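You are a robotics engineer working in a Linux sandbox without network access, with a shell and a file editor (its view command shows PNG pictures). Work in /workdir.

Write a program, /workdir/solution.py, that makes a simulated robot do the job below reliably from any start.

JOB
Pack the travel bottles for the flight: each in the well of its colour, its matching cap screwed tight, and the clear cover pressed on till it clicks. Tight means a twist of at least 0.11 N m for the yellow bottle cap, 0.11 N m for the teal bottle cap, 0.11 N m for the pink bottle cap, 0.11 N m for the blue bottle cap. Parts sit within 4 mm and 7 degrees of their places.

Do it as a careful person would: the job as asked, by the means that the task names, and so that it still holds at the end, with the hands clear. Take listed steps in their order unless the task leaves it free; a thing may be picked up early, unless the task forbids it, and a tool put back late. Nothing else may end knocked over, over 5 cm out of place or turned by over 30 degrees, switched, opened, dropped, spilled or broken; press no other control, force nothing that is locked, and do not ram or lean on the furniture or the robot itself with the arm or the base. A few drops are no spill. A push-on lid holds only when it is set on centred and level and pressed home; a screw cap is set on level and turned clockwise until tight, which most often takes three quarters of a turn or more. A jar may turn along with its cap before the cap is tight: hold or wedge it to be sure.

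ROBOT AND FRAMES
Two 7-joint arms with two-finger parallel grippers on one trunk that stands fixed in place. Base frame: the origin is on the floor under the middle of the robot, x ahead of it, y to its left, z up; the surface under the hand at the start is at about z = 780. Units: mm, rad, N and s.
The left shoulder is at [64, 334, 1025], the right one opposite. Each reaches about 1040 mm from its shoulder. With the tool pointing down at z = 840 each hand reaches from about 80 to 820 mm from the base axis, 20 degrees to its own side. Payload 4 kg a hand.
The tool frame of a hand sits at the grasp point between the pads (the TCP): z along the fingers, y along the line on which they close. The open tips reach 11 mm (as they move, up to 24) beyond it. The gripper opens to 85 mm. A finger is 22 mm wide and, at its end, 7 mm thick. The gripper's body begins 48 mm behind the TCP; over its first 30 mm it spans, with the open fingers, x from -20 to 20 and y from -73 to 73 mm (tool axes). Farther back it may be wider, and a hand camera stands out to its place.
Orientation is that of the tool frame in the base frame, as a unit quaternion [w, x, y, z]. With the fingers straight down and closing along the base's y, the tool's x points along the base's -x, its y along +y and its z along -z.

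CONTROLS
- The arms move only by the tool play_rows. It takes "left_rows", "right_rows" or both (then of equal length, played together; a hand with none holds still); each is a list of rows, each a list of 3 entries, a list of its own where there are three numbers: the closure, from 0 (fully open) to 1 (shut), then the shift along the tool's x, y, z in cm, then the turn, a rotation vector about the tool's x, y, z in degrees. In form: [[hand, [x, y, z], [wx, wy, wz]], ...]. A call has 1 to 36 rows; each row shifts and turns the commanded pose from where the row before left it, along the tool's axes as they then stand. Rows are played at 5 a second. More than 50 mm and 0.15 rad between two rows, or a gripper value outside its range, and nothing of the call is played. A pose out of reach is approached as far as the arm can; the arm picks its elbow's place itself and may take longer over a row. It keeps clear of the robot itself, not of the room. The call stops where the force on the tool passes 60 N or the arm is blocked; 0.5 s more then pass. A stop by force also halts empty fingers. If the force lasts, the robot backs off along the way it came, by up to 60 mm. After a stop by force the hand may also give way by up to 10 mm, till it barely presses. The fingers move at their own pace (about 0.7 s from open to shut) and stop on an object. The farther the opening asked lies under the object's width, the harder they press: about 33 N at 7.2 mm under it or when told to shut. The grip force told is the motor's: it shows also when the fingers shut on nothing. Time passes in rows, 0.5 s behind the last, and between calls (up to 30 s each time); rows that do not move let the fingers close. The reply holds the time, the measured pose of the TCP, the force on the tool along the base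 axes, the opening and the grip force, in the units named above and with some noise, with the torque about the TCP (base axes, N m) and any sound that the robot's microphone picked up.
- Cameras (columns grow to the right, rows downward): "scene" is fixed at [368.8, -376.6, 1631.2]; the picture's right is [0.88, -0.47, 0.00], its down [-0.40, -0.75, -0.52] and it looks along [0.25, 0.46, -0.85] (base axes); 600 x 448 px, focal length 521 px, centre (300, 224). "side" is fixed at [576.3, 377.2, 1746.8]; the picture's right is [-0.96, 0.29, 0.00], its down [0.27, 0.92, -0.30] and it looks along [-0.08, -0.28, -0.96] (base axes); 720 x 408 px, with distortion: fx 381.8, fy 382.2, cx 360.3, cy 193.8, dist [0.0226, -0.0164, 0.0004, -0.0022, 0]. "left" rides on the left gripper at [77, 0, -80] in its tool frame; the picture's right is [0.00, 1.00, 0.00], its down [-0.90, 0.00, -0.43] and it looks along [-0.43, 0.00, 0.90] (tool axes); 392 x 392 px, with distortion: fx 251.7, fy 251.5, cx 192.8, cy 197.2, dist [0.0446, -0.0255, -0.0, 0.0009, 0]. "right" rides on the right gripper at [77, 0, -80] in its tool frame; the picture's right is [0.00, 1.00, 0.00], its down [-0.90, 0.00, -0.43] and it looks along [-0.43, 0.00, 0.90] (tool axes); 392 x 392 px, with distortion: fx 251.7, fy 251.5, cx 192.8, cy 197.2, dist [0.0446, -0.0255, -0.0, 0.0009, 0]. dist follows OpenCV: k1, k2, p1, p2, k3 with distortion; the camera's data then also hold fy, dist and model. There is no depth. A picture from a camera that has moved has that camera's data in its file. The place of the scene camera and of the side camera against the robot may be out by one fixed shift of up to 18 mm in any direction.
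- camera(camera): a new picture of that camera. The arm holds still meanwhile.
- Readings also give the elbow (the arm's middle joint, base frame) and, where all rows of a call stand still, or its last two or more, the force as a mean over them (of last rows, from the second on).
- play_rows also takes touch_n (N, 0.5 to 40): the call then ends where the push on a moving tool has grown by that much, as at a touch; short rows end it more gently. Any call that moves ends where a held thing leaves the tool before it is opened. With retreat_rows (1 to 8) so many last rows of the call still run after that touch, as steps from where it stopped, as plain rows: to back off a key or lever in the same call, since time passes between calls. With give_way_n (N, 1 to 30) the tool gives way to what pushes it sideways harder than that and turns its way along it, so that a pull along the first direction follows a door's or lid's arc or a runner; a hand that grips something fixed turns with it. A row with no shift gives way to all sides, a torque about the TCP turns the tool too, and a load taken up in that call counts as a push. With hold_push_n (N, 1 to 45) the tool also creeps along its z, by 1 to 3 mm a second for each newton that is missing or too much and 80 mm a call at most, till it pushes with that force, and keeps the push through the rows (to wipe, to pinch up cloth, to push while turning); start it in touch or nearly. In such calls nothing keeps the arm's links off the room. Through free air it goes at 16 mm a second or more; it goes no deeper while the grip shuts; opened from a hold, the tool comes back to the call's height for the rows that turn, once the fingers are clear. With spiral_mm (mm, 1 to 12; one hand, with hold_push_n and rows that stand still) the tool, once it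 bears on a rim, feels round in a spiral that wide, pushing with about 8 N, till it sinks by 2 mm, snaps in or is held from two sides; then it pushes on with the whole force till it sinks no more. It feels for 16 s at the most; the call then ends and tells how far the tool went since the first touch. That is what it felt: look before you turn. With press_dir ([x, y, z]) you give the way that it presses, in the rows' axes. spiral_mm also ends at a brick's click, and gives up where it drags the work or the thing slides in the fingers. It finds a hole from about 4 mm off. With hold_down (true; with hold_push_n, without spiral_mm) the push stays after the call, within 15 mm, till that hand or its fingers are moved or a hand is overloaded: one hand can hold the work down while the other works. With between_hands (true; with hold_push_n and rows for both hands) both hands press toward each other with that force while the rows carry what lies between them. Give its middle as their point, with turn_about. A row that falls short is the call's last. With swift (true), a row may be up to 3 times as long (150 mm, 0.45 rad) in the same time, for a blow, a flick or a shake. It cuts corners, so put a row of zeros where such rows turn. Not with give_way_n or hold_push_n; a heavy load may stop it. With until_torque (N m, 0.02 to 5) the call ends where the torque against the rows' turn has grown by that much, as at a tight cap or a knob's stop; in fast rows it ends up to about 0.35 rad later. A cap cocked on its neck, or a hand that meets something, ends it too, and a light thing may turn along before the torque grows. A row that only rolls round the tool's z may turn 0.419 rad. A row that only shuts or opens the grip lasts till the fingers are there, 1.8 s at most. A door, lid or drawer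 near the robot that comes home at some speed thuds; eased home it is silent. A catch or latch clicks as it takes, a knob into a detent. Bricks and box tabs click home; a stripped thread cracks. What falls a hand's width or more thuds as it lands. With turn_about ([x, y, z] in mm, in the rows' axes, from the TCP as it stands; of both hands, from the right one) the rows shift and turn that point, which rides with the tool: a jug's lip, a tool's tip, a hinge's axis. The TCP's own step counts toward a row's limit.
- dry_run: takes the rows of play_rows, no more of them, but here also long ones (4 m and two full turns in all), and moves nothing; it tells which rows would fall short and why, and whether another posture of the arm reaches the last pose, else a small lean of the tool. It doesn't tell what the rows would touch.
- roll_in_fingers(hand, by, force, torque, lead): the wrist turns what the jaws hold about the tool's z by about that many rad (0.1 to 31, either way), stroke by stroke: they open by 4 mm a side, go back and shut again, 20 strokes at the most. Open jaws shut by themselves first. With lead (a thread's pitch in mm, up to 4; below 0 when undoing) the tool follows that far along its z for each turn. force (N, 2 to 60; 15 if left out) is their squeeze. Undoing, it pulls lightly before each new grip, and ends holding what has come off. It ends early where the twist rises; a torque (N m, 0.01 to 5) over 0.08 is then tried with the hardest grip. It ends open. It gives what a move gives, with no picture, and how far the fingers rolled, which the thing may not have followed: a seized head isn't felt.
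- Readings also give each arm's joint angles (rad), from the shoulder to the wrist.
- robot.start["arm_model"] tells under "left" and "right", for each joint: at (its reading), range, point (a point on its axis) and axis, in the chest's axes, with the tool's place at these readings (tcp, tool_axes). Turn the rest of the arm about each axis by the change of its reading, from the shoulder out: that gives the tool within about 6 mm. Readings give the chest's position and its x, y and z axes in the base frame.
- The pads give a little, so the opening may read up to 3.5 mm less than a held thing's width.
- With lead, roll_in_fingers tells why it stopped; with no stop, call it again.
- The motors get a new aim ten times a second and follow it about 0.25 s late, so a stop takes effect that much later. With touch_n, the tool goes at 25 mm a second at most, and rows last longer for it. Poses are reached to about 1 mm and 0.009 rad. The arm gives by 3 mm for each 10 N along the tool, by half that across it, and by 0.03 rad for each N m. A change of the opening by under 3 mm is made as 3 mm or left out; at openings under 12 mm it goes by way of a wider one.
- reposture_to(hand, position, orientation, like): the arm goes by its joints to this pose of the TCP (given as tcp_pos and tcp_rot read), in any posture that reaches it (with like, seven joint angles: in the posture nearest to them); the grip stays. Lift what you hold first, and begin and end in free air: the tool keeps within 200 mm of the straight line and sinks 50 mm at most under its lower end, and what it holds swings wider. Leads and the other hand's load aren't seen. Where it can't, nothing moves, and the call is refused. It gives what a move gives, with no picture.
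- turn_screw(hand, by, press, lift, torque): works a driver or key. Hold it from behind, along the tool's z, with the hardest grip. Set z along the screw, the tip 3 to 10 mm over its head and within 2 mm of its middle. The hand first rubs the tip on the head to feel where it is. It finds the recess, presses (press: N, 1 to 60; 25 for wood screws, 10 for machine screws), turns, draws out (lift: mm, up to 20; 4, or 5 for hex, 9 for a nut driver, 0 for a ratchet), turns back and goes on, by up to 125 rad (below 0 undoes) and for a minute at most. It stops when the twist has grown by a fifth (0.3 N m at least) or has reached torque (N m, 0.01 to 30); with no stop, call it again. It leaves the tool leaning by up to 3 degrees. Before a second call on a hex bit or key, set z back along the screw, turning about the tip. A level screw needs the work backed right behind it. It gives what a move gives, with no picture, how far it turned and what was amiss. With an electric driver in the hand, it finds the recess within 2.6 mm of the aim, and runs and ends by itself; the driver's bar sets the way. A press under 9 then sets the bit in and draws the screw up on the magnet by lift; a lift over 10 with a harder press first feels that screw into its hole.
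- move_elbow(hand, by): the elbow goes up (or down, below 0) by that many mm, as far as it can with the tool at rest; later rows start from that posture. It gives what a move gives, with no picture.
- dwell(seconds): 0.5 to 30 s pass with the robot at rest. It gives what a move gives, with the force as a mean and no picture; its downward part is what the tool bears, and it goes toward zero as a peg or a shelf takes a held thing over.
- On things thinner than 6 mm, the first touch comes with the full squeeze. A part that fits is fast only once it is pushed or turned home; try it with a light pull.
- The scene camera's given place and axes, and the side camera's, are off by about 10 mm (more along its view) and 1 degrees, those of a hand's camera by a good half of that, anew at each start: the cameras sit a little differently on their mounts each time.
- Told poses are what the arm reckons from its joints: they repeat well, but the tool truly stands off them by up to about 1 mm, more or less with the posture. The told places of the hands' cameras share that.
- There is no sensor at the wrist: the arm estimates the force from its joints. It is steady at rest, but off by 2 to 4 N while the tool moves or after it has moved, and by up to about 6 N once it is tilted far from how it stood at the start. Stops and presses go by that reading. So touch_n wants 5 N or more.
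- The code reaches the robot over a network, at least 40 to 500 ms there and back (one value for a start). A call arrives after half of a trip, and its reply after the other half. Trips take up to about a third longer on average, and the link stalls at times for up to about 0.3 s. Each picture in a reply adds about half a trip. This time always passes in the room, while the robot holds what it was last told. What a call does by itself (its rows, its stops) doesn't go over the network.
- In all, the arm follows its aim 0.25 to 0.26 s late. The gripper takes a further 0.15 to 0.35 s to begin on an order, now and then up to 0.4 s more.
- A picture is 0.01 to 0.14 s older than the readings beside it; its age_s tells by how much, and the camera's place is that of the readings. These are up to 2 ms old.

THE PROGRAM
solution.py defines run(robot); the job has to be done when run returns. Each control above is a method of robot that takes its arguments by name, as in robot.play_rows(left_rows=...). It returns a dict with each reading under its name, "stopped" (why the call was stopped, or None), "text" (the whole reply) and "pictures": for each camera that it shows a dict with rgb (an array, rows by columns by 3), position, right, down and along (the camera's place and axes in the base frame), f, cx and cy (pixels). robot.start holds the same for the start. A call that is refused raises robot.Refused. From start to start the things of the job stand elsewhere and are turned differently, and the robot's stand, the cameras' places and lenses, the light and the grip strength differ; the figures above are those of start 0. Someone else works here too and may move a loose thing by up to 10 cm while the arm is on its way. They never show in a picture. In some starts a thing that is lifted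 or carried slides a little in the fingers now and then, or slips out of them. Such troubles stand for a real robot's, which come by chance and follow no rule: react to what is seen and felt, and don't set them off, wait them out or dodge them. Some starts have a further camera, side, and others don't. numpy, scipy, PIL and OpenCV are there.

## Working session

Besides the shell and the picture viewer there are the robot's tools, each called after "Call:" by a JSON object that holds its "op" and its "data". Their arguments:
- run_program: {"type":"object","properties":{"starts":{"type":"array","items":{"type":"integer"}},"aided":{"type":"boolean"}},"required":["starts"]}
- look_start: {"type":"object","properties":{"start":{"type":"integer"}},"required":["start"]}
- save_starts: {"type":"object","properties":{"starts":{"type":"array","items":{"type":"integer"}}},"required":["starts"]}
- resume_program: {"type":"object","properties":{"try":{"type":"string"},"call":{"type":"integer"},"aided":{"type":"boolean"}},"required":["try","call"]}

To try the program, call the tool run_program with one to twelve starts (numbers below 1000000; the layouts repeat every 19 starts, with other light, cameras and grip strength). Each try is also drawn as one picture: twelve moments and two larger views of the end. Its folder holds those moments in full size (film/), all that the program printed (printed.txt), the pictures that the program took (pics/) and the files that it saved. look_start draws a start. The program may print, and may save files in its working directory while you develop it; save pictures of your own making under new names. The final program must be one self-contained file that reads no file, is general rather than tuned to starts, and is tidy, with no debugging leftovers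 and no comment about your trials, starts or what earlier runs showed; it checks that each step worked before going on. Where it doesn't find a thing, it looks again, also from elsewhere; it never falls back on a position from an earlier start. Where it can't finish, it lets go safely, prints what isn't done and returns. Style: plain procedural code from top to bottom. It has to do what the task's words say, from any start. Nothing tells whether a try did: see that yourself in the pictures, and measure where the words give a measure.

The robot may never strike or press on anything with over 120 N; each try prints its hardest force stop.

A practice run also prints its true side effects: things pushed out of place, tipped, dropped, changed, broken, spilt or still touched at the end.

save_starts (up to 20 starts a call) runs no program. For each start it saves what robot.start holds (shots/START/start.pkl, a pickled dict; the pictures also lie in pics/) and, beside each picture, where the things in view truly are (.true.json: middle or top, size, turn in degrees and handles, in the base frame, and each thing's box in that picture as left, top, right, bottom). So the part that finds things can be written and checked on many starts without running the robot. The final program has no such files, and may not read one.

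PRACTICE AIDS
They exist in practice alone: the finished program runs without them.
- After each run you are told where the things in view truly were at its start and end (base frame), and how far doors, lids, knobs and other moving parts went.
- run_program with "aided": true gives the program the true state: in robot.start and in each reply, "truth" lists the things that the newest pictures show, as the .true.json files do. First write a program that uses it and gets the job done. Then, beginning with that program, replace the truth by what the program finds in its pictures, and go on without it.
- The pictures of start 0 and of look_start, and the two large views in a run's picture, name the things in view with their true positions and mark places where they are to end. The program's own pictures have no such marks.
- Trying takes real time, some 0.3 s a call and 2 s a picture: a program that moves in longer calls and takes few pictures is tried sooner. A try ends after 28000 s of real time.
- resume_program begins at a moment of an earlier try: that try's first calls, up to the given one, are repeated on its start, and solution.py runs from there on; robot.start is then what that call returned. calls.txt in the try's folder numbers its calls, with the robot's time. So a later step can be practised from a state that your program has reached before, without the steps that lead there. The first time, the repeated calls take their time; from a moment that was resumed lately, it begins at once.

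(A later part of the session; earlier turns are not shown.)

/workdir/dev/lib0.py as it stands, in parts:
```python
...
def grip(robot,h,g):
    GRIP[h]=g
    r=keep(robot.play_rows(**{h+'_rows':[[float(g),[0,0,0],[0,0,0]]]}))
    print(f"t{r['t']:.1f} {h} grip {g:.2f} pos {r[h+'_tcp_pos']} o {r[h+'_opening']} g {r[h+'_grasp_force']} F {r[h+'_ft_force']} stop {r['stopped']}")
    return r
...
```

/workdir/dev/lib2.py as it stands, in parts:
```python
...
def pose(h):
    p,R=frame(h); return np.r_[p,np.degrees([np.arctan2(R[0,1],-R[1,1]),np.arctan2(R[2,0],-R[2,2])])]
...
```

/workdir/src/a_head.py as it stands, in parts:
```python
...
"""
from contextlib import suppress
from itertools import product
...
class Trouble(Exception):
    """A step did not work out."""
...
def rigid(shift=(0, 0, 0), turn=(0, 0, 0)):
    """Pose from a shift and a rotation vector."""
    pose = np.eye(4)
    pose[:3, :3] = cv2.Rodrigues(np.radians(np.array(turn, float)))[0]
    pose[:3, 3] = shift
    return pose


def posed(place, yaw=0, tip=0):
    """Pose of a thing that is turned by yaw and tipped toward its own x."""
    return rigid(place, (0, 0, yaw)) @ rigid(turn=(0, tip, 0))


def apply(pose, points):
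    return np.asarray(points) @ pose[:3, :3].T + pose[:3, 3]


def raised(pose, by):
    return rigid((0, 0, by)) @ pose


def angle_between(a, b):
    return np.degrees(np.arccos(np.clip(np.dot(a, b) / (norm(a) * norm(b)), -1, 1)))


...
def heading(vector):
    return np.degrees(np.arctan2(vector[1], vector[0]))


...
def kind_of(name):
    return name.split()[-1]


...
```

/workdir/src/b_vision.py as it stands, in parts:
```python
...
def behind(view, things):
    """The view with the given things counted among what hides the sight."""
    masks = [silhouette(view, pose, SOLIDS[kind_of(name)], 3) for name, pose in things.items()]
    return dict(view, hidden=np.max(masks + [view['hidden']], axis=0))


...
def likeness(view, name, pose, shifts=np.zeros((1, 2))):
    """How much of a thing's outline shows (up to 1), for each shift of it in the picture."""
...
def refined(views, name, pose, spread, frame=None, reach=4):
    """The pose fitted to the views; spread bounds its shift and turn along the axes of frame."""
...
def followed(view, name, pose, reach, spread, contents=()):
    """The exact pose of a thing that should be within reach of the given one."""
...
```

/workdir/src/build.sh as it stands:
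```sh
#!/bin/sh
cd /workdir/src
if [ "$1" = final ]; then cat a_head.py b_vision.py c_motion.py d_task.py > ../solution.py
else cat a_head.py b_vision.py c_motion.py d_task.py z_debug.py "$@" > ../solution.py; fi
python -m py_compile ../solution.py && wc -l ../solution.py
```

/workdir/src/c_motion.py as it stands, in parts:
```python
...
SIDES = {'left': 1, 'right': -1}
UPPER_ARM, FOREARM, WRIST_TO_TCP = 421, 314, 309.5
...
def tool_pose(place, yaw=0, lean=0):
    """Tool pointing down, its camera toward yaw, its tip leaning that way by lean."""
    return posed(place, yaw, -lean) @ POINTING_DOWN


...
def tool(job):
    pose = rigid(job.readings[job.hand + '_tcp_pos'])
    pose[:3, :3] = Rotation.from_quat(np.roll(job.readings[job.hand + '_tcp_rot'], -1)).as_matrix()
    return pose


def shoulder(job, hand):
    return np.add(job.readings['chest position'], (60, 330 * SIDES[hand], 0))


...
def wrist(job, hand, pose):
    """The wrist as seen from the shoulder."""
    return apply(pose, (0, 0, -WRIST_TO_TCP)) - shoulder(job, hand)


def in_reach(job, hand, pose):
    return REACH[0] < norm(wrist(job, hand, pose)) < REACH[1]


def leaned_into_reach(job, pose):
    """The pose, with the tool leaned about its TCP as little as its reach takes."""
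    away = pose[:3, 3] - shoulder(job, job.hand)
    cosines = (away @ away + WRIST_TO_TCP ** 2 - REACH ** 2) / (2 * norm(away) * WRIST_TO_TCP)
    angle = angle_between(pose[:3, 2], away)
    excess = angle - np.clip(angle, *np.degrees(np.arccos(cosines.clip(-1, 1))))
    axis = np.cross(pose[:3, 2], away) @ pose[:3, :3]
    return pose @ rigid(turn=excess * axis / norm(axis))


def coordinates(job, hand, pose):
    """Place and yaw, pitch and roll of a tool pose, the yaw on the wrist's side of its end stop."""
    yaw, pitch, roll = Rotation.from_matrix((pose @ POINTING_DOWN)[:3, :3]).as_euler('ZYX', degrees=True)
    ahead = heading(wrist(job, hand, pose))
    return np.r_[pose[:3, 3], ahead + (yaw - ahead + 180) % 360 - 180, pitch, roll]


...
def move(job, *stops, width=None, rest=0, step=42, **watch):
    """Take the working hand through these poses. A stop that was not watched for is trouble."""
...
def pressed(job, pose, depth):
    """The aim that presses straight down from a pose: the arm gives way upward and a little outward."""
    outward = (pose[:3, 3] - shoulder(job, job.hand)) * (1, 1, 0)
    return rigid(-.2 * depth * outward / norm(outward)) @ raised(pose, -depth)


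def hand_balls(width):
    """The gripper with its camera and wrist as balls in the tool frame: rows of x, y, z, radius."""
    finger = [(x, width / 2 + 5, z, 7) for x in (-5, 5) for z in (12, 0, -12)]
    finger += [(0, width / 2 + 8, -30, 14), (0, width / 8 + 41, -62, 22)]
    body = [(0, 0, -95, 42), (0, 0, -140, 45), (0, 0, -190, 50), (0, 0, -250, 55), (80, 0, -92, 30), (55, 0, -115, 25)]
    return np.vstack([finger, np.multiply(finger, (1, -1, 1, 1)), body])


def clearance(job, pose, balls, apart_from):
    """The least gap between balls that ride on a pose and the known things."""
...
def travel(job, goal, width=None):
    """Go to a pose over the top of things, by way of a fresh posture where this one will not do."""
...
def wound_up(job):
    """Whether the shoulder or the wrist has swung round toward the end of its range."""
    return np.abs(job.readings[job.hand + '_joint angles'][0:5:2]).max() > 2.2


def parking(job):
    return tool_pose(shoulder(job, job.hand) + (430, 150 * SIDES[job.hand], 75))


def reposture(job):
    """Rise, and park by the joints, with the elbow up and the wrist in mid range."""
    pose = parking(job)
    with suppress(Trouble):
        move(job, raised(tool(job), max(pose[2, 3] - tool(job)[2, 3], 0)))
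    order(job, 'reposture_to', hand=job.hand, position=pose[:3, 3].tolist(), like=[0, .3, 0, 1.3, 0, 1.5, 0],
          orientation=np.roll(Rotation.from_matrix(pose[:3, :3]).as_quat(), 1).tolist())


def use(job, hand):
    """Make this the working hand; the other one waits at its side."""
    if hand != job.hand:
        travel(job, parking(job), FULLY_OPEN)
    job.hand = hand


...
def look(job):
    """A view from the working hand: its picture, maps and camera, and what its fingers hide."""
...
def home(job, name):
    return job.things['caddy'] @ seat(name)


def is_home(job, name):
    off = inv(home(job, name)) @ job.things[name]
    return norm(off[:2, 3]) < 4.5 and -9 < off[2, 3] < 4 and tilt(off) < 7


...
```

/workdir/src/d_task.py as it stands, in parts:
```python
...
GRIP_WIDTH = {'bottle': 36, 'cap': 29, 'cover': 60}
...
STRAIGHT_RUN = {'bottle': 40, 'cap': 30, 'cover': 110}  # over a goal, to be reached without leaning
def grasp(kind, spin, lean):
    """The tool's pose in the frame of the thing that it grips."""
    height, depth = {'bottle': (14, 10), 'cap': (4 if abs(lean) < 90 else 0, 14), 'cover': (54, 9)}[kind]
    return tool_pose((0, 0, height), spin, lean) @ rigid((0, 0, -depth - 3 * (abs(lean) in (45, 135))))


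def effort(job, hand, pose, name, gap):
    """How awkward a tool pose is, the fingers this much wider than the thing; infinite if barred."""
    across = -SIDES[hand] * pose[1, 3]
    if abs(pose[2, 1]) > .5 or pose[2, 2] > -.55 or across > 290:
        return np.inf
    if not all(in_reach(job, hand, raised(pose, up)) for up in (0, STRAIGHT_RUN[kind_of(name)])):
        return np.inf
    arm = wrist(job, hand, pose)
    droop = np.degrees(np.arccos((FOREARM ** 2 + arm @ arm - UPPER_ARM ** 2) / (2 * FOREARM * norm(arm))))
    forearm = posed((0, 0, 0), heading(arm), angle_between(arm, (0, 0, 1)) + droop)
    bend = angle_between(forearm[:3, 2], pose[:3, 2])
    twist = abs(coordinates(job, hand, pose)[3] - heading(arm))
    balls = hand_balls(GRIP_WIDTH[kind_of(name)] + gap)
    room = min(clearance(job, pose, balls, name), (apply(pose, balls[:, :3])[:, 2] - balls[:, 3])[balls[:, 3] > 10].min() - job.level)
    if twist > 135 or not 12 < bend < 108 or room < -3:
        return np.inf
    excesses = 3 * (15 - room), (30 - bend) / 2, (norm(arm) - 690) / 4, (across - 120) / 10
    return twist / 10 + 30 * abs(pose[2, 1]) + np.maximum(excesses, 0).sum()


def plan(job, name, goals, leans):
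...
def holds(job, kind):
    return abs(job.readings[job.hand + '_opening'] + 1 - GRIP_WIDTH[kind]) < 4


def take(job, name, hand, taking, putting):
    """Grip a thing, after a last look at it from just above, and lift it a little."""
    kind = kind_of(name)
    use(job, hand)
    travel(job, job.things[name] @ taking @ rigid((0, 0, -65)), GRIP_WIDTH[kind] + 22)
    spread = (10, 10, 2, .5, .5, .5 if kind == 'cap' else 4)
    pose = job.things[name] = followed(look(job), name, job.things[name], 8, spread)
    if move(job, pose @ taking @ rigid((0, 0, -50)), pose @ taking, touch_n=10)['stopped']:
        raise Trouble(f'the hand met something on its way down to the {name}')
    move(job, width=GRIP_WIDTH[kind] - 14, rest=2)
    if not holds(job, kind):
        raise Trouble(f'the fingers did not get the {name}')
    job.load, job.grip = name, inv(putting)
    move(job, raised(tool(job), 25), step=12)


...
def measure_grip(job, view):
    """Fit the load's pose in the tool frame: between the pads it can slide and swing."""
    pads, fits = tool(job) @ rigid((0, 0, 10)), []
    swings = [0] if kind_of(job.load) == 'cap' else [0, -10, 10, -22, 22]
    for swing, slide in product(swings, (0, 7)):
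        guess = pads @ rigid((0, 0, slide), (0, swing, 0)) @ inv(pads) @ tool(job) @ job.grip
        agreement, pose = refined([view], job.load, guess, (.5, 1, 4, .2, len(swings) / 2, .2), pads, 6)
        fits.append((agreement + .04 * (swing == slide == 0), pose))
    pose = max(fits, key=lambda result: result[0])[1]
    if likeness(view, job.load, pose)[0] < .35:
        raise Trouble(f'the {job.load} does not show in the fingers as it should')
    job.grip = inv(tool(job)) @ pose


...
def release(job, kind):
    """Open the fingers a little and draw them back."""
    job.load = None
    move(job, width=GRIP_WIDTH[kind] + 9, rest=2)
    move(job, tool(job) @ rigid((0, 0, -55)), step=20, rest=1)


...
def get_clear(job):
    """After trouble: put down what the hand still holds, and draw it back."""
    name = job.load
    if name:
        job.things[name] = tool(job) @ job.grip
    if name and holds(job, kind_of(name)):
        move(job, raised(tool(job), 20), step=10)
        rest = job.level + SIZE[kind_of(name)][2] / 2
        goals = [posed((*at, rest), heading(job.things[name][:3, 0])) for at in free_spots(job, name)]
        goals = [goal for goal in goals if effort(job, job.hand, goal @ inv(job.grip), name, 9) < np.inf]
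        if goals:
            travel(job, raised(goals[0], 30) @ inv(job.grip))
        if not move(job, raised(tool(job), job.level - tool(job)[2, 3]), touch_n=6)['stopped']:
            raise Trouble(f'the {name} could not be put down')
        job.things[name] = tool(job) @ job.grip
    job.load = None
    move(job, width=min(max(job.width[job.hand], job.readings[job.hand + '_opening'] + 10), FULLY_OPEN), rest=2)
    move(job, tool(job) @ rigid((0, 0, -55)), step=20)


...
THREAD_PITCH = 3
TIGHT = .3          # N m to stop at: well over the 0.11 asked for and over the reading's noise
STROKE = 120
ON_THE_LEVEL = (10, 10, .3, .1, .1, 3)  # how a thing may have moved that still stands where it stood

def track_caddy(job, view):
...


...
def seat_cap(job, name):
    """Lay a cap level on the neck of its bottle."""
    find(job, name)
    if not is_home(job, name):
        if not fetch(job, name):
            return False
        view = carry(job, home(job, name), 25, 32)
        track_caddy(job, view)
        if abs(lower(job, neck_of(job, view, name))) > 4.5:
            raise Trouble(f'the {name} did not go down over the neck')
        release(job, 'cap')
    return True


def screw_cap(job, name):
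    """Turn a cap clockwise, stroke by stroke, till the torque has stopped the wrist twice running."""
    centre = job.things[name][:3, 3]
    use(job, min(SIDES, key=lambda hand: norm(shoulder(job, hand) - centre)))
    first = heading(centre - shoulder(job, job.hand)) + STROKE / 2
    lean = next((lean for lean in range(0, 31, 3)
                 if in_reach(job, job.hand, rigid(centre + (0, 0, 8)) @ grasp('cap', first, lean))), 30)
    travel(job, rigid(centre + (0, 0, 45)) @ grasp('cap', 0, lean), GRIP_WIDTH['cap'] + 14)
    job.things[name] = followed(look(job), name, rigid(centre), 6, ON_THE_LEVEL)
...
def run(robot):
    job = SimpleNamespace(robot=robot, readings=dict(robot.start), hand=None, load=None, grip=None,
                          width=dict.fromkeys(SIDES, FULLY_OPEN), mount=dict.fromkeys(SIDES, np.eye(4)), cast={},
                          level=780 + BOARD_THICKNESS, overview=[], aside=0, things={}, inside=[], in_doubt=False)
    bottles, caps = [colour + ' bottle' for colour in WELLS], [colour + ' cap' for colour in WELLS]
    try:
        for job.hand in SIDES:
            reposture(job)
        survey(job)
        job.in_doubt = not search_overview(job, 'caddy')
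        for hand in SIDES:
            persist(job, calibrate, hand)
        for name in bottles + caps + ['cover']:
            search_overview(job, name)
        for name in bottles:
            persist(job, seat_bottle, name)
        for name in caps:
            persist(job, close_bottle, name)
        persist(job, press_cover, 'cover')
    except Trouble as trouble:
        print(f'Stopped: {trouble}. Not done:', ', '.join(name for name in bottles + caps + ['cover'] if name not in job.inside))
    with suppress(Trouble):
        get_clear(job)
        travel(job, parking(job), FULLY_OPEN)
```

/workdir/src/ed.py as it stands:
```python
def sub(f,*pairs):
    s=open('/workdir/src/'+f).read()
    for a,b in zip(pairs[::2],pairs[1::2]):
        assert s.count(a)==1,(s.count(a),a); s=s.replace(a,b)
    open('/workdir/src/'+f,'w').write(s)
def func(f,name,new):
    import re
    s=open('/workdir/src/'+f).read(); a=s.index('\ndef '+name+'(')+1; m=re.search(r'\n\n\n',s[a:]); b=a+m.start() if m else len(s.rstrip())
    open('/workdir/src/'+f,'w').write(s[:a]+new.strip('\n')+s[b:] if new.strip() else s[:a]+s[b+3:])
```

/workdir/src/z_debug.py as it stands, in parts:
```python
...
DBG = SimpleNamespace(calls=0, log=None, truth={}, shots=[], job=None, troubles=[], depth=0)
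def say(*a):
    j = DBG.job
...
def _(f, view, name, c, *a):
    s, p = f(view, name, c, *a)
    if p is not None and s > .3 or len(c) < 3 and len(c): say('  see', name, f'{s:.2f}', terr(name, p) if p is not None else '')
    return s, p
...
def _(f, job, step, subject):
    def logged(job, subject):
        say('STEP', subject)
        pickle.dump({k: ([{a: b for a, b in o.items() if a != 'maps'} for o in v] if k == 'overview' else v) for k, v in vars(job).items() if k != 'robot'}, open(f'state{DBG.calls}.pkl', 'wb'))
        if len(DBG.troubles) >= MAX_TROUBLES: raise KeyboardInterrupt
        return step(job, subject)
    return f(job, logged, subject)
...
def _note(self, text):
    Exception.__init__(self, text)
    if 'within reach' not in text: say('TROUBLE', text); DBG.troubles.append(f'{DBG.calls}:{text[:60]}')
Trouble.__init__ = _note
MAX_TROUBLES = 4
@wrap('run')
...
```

```bash
cd /workdir/src; cat > /tmp/e.py <<'E'
import sys; sys.path.insert(0,'/workdir/src')
from ed import *
sub('c_motion.py','''def leaned_into_reach(''','''def wrist_bend(job, hand, pose):
    """The angle between the forearm and the tool, with the elbow up."""
    arm = wrist(job, hand, pose)
    cosine = (FOREARM ** 2 + arm @ arm - UPPER_ARM ** 2) / (2 * FOREARM * norm(arm))
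    slope = angle_between(arm, (0, 0, 1)) + np.degrees(np.arccos(np.clip(cosine, -1, 1)))
    return angle_between(posed((0, 0, 0), heading(arm), slope)[:3, 2], pose[:3, 2])


def leaned_into_reach(''',
'''    return np.abs(job.readings[job.hand + '_joint angles'][0:5:2]).max() > 2.2''',
'''    return any(np.abs(job.readings[job.hand + '_joint angles'][0:5:2]) > (1.7, 1.7, 2.2))''',
'''    pose = parking(job)
    with suppress(Trouble):
        move(job, raised(tool(job), max(pose[2, 3] - tool(job)[2, 3], 0)))
''','''    pose, (x, y, z, yaw, _, _) = parking(job), coordinates(job, job.hand, tool(job))
    with suppress(Trouble):
        move(job, tool_pose((x, y, max(z, pose[2, 3])), yaw))
''')
func('d_task.py','effort','''
def effort(job, hand, pose, name, gap):
    """How awkward a tool pose is, the fingers this much wider than the thing; infinite if barred."""
    across, above = -SIDES[hand] * pose[1, 3], raised(pose, STRAIGHT_RUN[kind_of(name)])
    if abs(pose[2, 1]) > .5 or pose[2, 2] > -.55 or across > 290:
        return np.inf
    if not (in_reach(job, hand, pose) and in_reach(job, hand, above)):
        return np.inf
    arm = wrist(job, hand, pose)
    least_bend, most_bend = wrist_bend(job, hand, pose), wrist_bend(job, hand, raised(pose, 110))
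    twist = abs(coordinates(job, hand, pose)[3] - heading(arm))
    balls = hand_balls(GRIP_WIDTH[kind_of(name)] + gap)
    undersides = (apply(pose, balls[:, :3])[:, 2] - balls[:, 3])[balls[:, 3] > 10]
    room = min(clearance(job, pose, balls, name), undersides.min() - job.level)
    if twist > 135 or least_bend < 10 or most_bend > 112 or room < -3:
        return np.inf
    excesses = (3 * (15 - room), (30 - least_bend) / 2, (most_bend - 95) / 2,
                (norm(arm) - 690) / 4, (400 - norm(arm)) / 8, (across - 120) / 10)
    return twist / 10 + 30 * abs(pose[2, 1]) + np.maximum(excesses, 0).sum()
''')
func('d_task.py','screw_cap','''
def turn_cap(job, name, axis, by, pace):
    """Turn the gripped cap clockwise, bearing down on it; whether its torque stopped the wrist."""
    start = tool(job)
    arc = [axis @ posed((0, 0, -THREAD_PITCH * angle / 360), -angle) @ inv(axis) @ start
           for angle in np.linspace(0, by, int(by / pace) + 2)]
    bearing_down = [pressed(job, pose, BEARING) for pose in arc]
    stopped = move(job, *bearing_down, arc[-1], until_torque=TIGHT)['stopped']
    job.turned[name] += heading(start[:3, 0]) - heading(tool(job)[:3, 0])
    return bool(stopped)


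def stroke(job, name, axis):
    """One stroke of the wrist, slow toward the thread's end; whether the cap is tight.

    The arm's own friction can set off the torque stop too. So a stop counts only if it comes
    again at once, and short of the thread's end only if it keeps coming.
    """
    end, stops = job.turned[name] + STROKE, 0
    while stops or job.turned[name] < end - 8:
        before, free = job.turned[name], THREAD_END - 15 - job.turned[name]
        by, pace = (min(end - before, free), 4) if free > 4 and not stops else (24, .75)
        stopped = turn_cap(job, name, axis, by, pace)
        stops = stopped * (1 + stops * (job.turned[name] - before < 4))
        if stops >= (2 if job.turned[name] > THREAD_END else 6):
            return True
    return False


def screw_cap(job, name):
    """Screw a cap down on its bottle till it is tight."""
    def axis():
        return raised(rigid(home(job, name)[:3, 3]), -THREAD_PITCH * min(job.turned[name], THREAD_END) / 360)

    use(job, min(SIDES, key=lambda hand: norm(shoulder(job, hand) - axis()[:3, 3])))
    first = heading(axis()[:3, 3] - shoulder(job, job.hand)) + STROKE / 2
    lean = next((lean for lean in range(0, 30, 3) if in_reach(job, job.hand, axis() @ grasp('cap', first, lean))), 30)
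    travel(job, raised(axis(), 45) @ grasp('cap', 0, lean), GRIP_WIDTH['cap'] + 14)
    view = look(job)
    track_caddy(job, behind(view, {name: axis()}))
    job.things[name] = followed(view, name, axis(), 6, ON_THE_LEVEL)
    if not is_home(job, name):
        raise Trouble(f'the {name} does not lie on its bottle')
    move(job, raised(axis(), 25) @ grasp('cap', first, lean))
    tight = False
    while not tight:
        if job.turned[name] > THREAD_END + 400:
            job.turned[name] = 0
            raise Trouble(f'the {name} turns without getting tight')
        move(job, axis() @ grasp('cap', first, lean))
        grip(job, name)
        tight = stroke(job, name, axis())
        move(job, width=GRIP_WIDTH['cap'] + 9, rest=2)
    release(job, 'cap')
    job.things[name] = followed(look(job), name, axis(), 4, ON_THE_LEVEL)
    job.inside.append(name)
    return True
''')
sub('d_task.py','STROKE = 120\n','THREAD_END = 720    # the turn from where a cap is laid on to where it bottoms\nSTROKE = 128\nBEARING = 10        # how far the aim is sunk while turning, so that the caddy does not turn along\n',
'''    move(job, width=GRIP_WIDTH[kind] - 14, rest=2)
    if not holds(job, kind):
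        raise Trouble(f'the fingers did not get the {name}')
''','''    grip(job, name)
''','''def take(job''','''def grip(job, name):
    move(job, width=GRIP_WIDTH[kind_of(name)] - 14, rest=2)
    if not holds(job, kind_of(name)):
        raise Trouble(f'the fingers did not get the {name}')


def take(job''',
'''        release(job, 'cap')
    return True''','''        release(job, 'cap')
        job.turned[name] = 0
    return True''',"in_doubt=False)","in_doubt=False,\n                          turned=defaultdict(float))",
'''    move(job, tool(job) @ rigid((0, 0, -55)), step=20)
''','''    if tool(job)[2, 3] < job.level + 150:
        with suppress(Trouble):
            move(job, tool(job) @ rigid((0, 0, -55)), step=20)
''',
'''refined([view], job.load, guess''','''refined([view], 'held bottle' if kind_of(job.load) == 'bottle' else job.load, guess''',
'''    if likeness(view, job.load, pose)[0] < .35:
        raise Trouble(f'the {job.load} does not show in the fingers as it should')
''','')
sub('a_head.py','from contextlib','from collections import defaultdict\nfrom contextlib')
sub('z_debug.py',"        if len(DBG.troubles) >= MAX_TROUBLES: raise KeyboardInterrupt\n","",
"DBG.troubles.append(f'{DBG.calls}:{text[:60]}')\n","DBG.troubles.append(f'{DBG.calls}:{text[4:44]}')\n    if len(DBG.troubles) >= MAX_TROUBLES: raise KeyboardInterrupt\n","MAX_TROUBLES = 4","MAX_TROUBLES = 7",
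"if p is not None and s > .3 or len(c) < 3 and len(c): say('  see',","if p is not None and s > .3: say('  srv' if any(t.name == 'search_overview' for t in traceback.extract_stack()) else '  see',")
E
python /tmp/e.py; ./build.sh; sed -i 's/\$d\/log.txt |/$d\/log.txt | grep -v -E " srv |picture" |/' ../dev/lg
```

```text
1136 ../solution.py
```

Call:
{"op": "run_program", "data": {"starts": [20,5,3,31,37,26], "aided": true}}

```text
start 20: the program ran to its end; ended at 1200 s after 515 calls; force stops 0; side effects: none; picture: runs/020_start20/film.png
truly, at the start (base frame, mm): bottle caddy middle [645.0, -160.0, 805.0], turned -90.0 degrees; yellow travel bottle middle [705.0, -460.0, 834.0], turned -90.0 degrees; teal travel bottle middle [595.0, -370.0, 834.0], turned -90.0 degrees; pink travel bottle middle [595.0, -460.0, 834.0], turned -90.0 degrees; blue travel bottle middle [438.0, -446.0, 798.0], turned 108.0 degrees; yellow bottle cap middle [500.0, 77.0, 795.0], turned -94.0 degrees; teal bottle cap middle [535.0, 250.0, 799.0], turned -33.0 degrees; pink bottle cap middle [635.0, 100.0, 799.0], turned -90.0 degrees; blue bottle cap middle [500.0, -124.0, 795.0], turned -166.0 degrees; clear caddy cover middle [745.0, 120.0, 852.0], turned -90.0 degrees; grey felt board middle [675.0, -160.0, 784.0], turned -90.0 degrees
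truly, at the end (base frame, mm): bottle caddy middle [647.0, -159.0, 805.0], turned -91.0 degrees; yellow travel bottle middle [649.0, -75.0, 842.0], turned -95.0 degrees; teal travel bottle middle [648.0, -131.0, 842.0], turned -5.0 degrees; pink travel bottle middle [647.0, -187.0, 842.0], turned -5.0 degrees; blue travel bottle middle [646.0, -243.0, 842.0], turned 85.0 degrees; yellow bottle cap middle [649.0, -75.0, 880.0], turned -139.0 degrees; teal bottle cap middle [648.0, -131.0, 880.0], turned 21.0 degrees; pink bottle cap middle [647.0, -187.0, 880.0], turned -139.0 degrees; blue bottle cap middle [646.0, -243.0, 880.0], turned 150.0 degrees; clear caddy cover middle [647.0, -159.0, 861.0], turned -91.0 degrees; iron heat dial middle [795.0, -685.0, 865.0], turned to 0.0 degrees (shut 0.0, open 270.0); denim shorts middle [800.0, 491.0, 783.0], its own corners (two of the hem, then the upper outer ends) [[510.0, 301.0, 782.0], [1090.0, 301.0, 782.0], [988.0, 669.0, 783.0], [613.0, 669.0, 786.0]], the middle of its top edge [800.0, 669.0, 782.0], 100% lying open
truly, parts that move: iron heat dial turns from 0 (shut) to 270 (open) degrees: 0 at the start, 0 to 0 on the way, 0 at the end; middle table drawer slides from 0 (shut) to 340 (open) mm: 0 at the start, 0 to 0 on the way, 0 at the end; left table drawer slides from 0 (shut) to 340 (open) mm: 0 at the start, 0 to 0 on the way, 0 at the end
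inside 9 calls 515 pics 76 cpu 63 ['137:ped in row 10 (right hand): the held thi', '481:cover did not go down over the rim of th']

start 5: the program ran to its end; ended at 1177 s after 582 calls; force stops 0; side effects: none; picture: runs/020_start5/film.png
truly, at the start (base frame, mm): bottle caddy middle [645.0, -160.0, 805.0], turned -90.0 degrees; yellow travel bottle middle [436.0, -454.0, 798.0], turned 9.0 degrees; teal travel bottle middle [439.0, -385.0, 798.0], turned -161.0 degrees; pink travel bottle middle [595.0, -460.0, 834.0], turned -90.0 degrees; blue travel bottle middle [705.0, -370.0, 834.0], turned -90.0 degrees; yellow bottle cap middle [498.0, -112.0, 795.0], turned -169.0 degrees; teal bottle cap middle [501.0, 211.0, 796.0], turned -90.0 degrees; pink bottle cap middle [498.0, 97.0, 795.0], turned 62.0 degrees; blue bottle cap middle [565.0, 100.0, 799.0], turned -90.0 degrees; clear caddy cover middle [745.0, 120.0, 852.0], turned -90.0 degrees; grey felt board middle [675.0, -160.0, 784.0], turned -90.0 degrees
truly, at the end (base frame, mm): bottle caddy middle [642.0, -158.0, 805.0], turned -91.0 degrees; yellow travel bottle middle [643.0, -74.0, 842.0], turned -95.0 degrees; teal travel bottle middle [642.0, -130.0, 842.0], turned -5.0 degrees; pink travel bottle middle [642.0, -186.0, 842.0], turned -5.0 degrees; blue travel bottle middle [641.0, -242.0, 842.0], turned -5.0 degrees; yellow bottle cap middle [643.0, -74.0, 880.0], turned 146.0 degrees; teal bottle cap middle [642.0, -130.0, 880.0], turned -169.0 degrees; pink bottle cap middle [642.0, -186.0, 880.0], turned 10.0 degrees; blue bottle cap middle [641.0, -242.0, 880.0], turned -129.0 degrees; clear caddy cover middle [642.0, -158.0, 861.0], turned -91.0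 degrees; iron heat dial middle [795.0, -685.0, 865.0], turned to 0.0 degrees (shut 0.0, open 270.0); denim shorts middle [800.0, 491.0, 783.0], its own corners (two of the hem, then the upper outer ends) [[510.0, 301.0, 782.0], [1090.0, 301.0, 782.0], [988.0, 669.0, 783.0], [613.0, 669.0, 786.0]], the middle of its top edge [800.0, 669.0, 782.0], 100% lying open
truly, parts that move: iron heat dial turns from 0 (shut) to 270 (open) degrees: 0 at the start, 0 to 0 on the way, 0 at the end; left hasp turns from 0 (shut) to 100 (open) degrees: 100 at the start, 100 to 100 on the way, 100 at the end
inside 9 calls 582 pics 88 cpu 74 ['96:yellow bottle does not show where it sho', '545:cover did not go down over the rim of th']

start 3: the program ran to its end; ended at 1136 s after 523 calls; force stops 0; side effects: none; picture: runs/020_start3/film.png
truly, at the start (base frame, mm): bottle caddy middle [695.0, -110.0, 805.0], turned -90.0 degrees; yellow travel bottle middle [755.0, -410.0, 834.0], turned -90.0 degrees; teal travel bottle middle [645.0, -320.0, 834.0], turned -90.0 degrees; pink travel bottle middle [492.0, -379.0, 798.0], turned -20.0 degrees; blue travel bottle middle [755.0, -320.0, 834.0], turned -90.0 degrees; yellow bottle cap middle [550.0, 141.0, 795.0], turned 179.0 degrees; teal bottle cap middle [625.0, 220.0, 799.0], turned -90.0 degrees; pink bottle cap middle [597.0, 309.0, 799.0], turned 112.0 degrees; blue bottle cap middle [547.0, 211.0, 795.0], turned -89.0 degrees; clear caddy cover middle [795.0, 170.0, 852.0], turned -90.0 degrees; grey felt board middle [725.0, -110.0, 784.0], turned -90.0 degrees
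truly, at the end (base frame, mm): bottle caddy middle [697.0, -114.0, 805.0], turned -91.0 degrees; yellow travel bottle middle [698.0, -30.0, 842.0], turned -95.0 degrees; teal travel bottle middle [697.0, -86.0, 842.0], turned 85.0 degrees; pink travel bottle middle [696.0, -142.0, 842.0], turned -5.0 degrees; blue travel bottle middle [695.0, -198.0, 842.0], turned -5.0 degrees; yellow bottle cap middle [698.0, -30.0, 880.0], turned 125.0 degrees; teal bottle cap middle [697.0, -86.0, 880.0], turned -49.0 degrees; pink bottle cap middle [696.0, -142.0, 880.0], turned 108.0 degrees; blue bottle cap middle [695.0, -198.0, 880.0], turned 173.0 degrees; clear caddy cover middle [697.0, -114.0, 861.0], turned -91.0 degrees; left hasp middle [544.0, -840.0, 873.0], turned to 100.0 degrees (shut 0.0, open 100.0)
truly, parts that move: left hasp turns from 0 (shut) to 100 (open) degrees: 100 at the start, 100 to 100 on the way, 100 at the end; iron heat dial turns from 0 (shut) to 270 (open) degrees: 0 at the start, 0 to 0 on the way, 0 at the end
inside 9 calls 523 pics 79 cpu 62 ['102:teal bottle did not go down into its wel', '489:cover did not go down over the rim of th']

start 31: the program ran to its end; ended at 378 s after 203 calls; force stops 0; side effects: none; picture: runs/020_start31/film.png
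truly, at the start (base frame, mm): bottle caddy middle [695.0, -10.0, 805.0], turned -90.0 degrees; yellow travel bottle middle [755.0, -310.0, 834.0], turned -90.0 degrees; teal travel bottle middle [488.0, -296.0, 798.0], turned 81.0 degrees; pink travel bottle middle [645.0, -310.0, 834.0], turned -90.0 degrees; blue travel bottle middle [755.0, -220.0, 834.0], turned -90.0 degrees; yellow bottle cap middle [625.0, 180.0, 799.0], turned -90.0 degrees; teal bottle cap middle [548.0, 372.0, 795.0], turned 83.0 degrees; pink bottle cap middle [548.0, -9.0, 795.0], turned 121.0 degrees; blue bottle cap middle [664.0, 396.0, 799.0], turned 165.0 degrees; clear caddy cover middle [795.0, 270.0, 852.0], turned -90.0 degrees; grey felt board middle [725.0, -10.0, 784.0], turned -90.0 degrees
truly, at the end (base frame, mm): bottle caddy middle [695.0, -10.0, 805.0], turned -90.0 degrees; yellow travel bottle middle [695.0, 75.0, 842.0], turned -90.0 degrees; teal travel bottle middle [464.0, -230.0, 798.0], turned 119.0 degrees; pink travel bottle middle [645.0, -310.0, 834.0], turned -90.0 degrees; blue travel bottle middle [755.0, -220.0, 834.0], turned -90.0 degrees; yellow bottle cap middle [625.0, 180.0, 799.0], turned -90.0 degrees; teal bottle cap middle [548.0, 372.0, 795.0], turned 83.0 degrees; pink bottle cap middle [548.0, -9.0, 795.0], turned 121.0 degrees; blue bottle cap middle [664.0, 396.0, 799.0], turned 165.0 degrees; clear caddy cover middle [795.0, 270.0, 852.0], turned -90.0 degrees; iron heat dial middle [845.0, -535.0, 865.0], turned to 0.0 degrees (shut 0.0, open 270.0)
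truly, parts that move: iron heat dial turns from 0 (shut) to 270 (open) degrees: 0 at the start, 0 to 0 on the way, 0 at the end
aborted
inside 1 calls 203 pics 39 cpu 46 ['99:ped in row 10 (right hand): the held thi', '118:arm fell short of its aim', '135:arm fell short of its aim', '152:arm fell short of its aim', '169:arm fell short of its aim', '186:arm fell short of its aim', '203:arm fell short of its aim']

start 37: the program ran to its end; ended at 1341 s after 718 calls; force stops 1, the hardest at 60 N; side effects: none; picture: runs/020_start37/film.png
truly, at the start (base frame, mm): bottle caddy middle [695.0, -110.0, 805.0], turned -90.0 degrees; yellow travel bottle middle [755.0, -410.0, 834.0], turned -90.0 degrees; teal travel bottle middle [645.0, -320.0, 834.0], turned -90.0 degrees; pink travel bottle middle [488.0, -422.0, 798.0], turned -61.0 degrees; blue travel bottle middle [755.0, -320.0, 834.0], turned -90.0 degrees; yellow bottle cap middle [549.0, 36.0, 795.0], turned -80.0 degrees; teal bottle cap middle [625.0, 220.0, 799.0], turned -90.0 degrees; pink bottle cap middle [685.0, 150.0, 799.0], turned -90.0 degrees; blue bottle cap middle [580.0, 294.0, 799.0], turned 59.0 degrees; clear caddy cover middle [795.0, 170.0, 852.0], turned -90.0 degrees
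truly, at the end (base frame, mm): bottle caddy middle [698.0, -107.0, 805.0], turned -91.0 degrees; yellow travel bottle middle [700.0, -23.0, 842.0], turned -96.0 degrees; teal travel bottle middle [698.0, -79.0, 842.0], turned -6.0 degrees; pink travel bottle middle [697.0, -135.0, 842.0], turned 174.0 degrees; blue travel bottle middle [696.0, -191.0, 842.0], turned -6.0 degrees; yellow bottle cap middle [700.0, -23.0, 880.0], turned -109.0 degrees; teal bottle cap middle [698.0, -79.0, 880.0], turned -51.0 degrees; pink bottle cap middle [697.0, -135.0, 880.0], turned -138.0 degrees; blue bottle cap middle [696.0, -191.0, 880.0], turned -21.0 degrees; clear caddy cover middle [685.0, 169.0, 823.0], turned -95.0 degrees; iron heat dial middle [845.0, -635.0, 865.0], turned to 0.0 degrees (shut 0.0, open 270.0); iron middle [830.0, -635.0, 862.0], turned 0.0 degrees; grey felt board middle [725.0, -110.0, 784.0], turned -90.0 degrees; silicone iron rest middle [830.0, -635.0, 783.0], turned 0.0 degrees
truly, parts that move: left hasp turns from 0 (shut) to 100 (open) degrees: 100 at the start, 100 to 100 on the way, 100 at the end; iron heat dial turns from 0 (shut) to 270 (open) degrees: 0 at the start, 0 to 0 on the way, 0 at the end
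aborted
inside 8 calls 718 pics 144 cpu 115 ['382:ped in row 2 (left hand): the force on t', '474:ped in row 5 (left hand): the held thing', '524:cover is not to be seen', '571:cover is not to be seen', '618:cover is not to be seen', '671:cover is not to be seen', '718:cover is not to be seen']

start 26: the program ran to its end; ended at 1163 s after 587 calls; force stops 0; side effects: none; picture: runs/020_start26/film.png
truly, at the start (base frame, mm): bottle caddy middle [645.0, -110.0, 805.0], turned -90.0 degrees; yellow travel bottle middle [705.0, -410.0, 834.0], turned -90.0 degrees; teal travel bottle middle [595.0, -320.0, 834.0], turned -90.0 degrees; pink travel bottle middle [595.0, -410.0, 834.0], turned -90.0 degrees; blue travel bottle middle [439.0, -384.0, 798.0], turned -158.0 degrees; yellow bottle cap middle [500.0, -65.0, 795.0], turned 99.0 degrees; teal bottle cap middle [498.0, 121.0, 795.0], turned -143.0 degrees; pink bottle cap middle [497.0, 250.0, 795.0], turned -90.0 degrees; blue bottle cap middle [609.0, 302.0, 799.0], turned 2.0 degrees; clear caddy cover middle [745.0, 170.0, 852.0], turned -90.0 degrees; grey felt board middle [675.0, -110.0, 784.0], turned -90.0 degrees
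truly, at the end (base frame, mm): bottle caddy middle [649.0, -113.0, 805.0], turned -91.0 degrees; yellow travel bottle middle [650.0, -29.0, 842.0], turned -95.0 degrees; teal travel bottle middle [649.0, -85.0, 842.0], turned 85.0 degrees; pink travel bottle middle [648.0, -141.0, 842.0], turned -5.0 degrees; blue travel bottle middle [648.0, -197.0, 842.0], turned 85.0 degrees; yellow bottle cap middle [650.0, -29.0, 880.0], turned 77.0 degrees; teal bottle cap middle [649.0, -85.0, 880.0], turned 174.0 degrees; pink bottle cap middle [648.0, -141.0, 880.0], turned -158.0 degrees; blue bottle cap middle [648.0, -197.0, 880.0], turned -4.0 degrees; clear caddy cover middle [649.0, -113.0, 861.0], turned -91.0 degrees; iron heat dial middle [795.0, -635.0, 865.0], turned to 0.0 degrees (shut 0.0, open 270.0); left hasp middle [494.0, -840.0, 873.0], turned to 100.0 degrees (shut 0.0, open 100.0); denim shorts middle [800.0, 541.0, 783.0], its own corners (two of the hem, then the upper outer ends) [[510.0, 351.0, 782.0], [1090.0, 351.0, 782.0], [988.0, 719.0, 783.0], [613.0, 719.0, 786.0]], the middle of its top edge [800.0, 719.0, 782.0], 100% lying open; iron middle [780.0, -635.0, 862.0], turned 0.0 degrees
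truly, parts that move: iron heat dial turns from 0 (shut) to 270 (open) degrees: 0 at the start, 0 to 0 on the way, 0 at the end; left hasp turns from 0 (shut) to 100 (open) degrees: 100 at the start, 100 to 100 on the way, 100 at the end
inside 9 calls 587 pics 90 cpu 70 ['102:teal bottle did not go down into its wel', '208:blue bottle did not go down into its wel', '233:blue bottle did not go down into its wel', '258:blue bottle did not go down into its wel']
```

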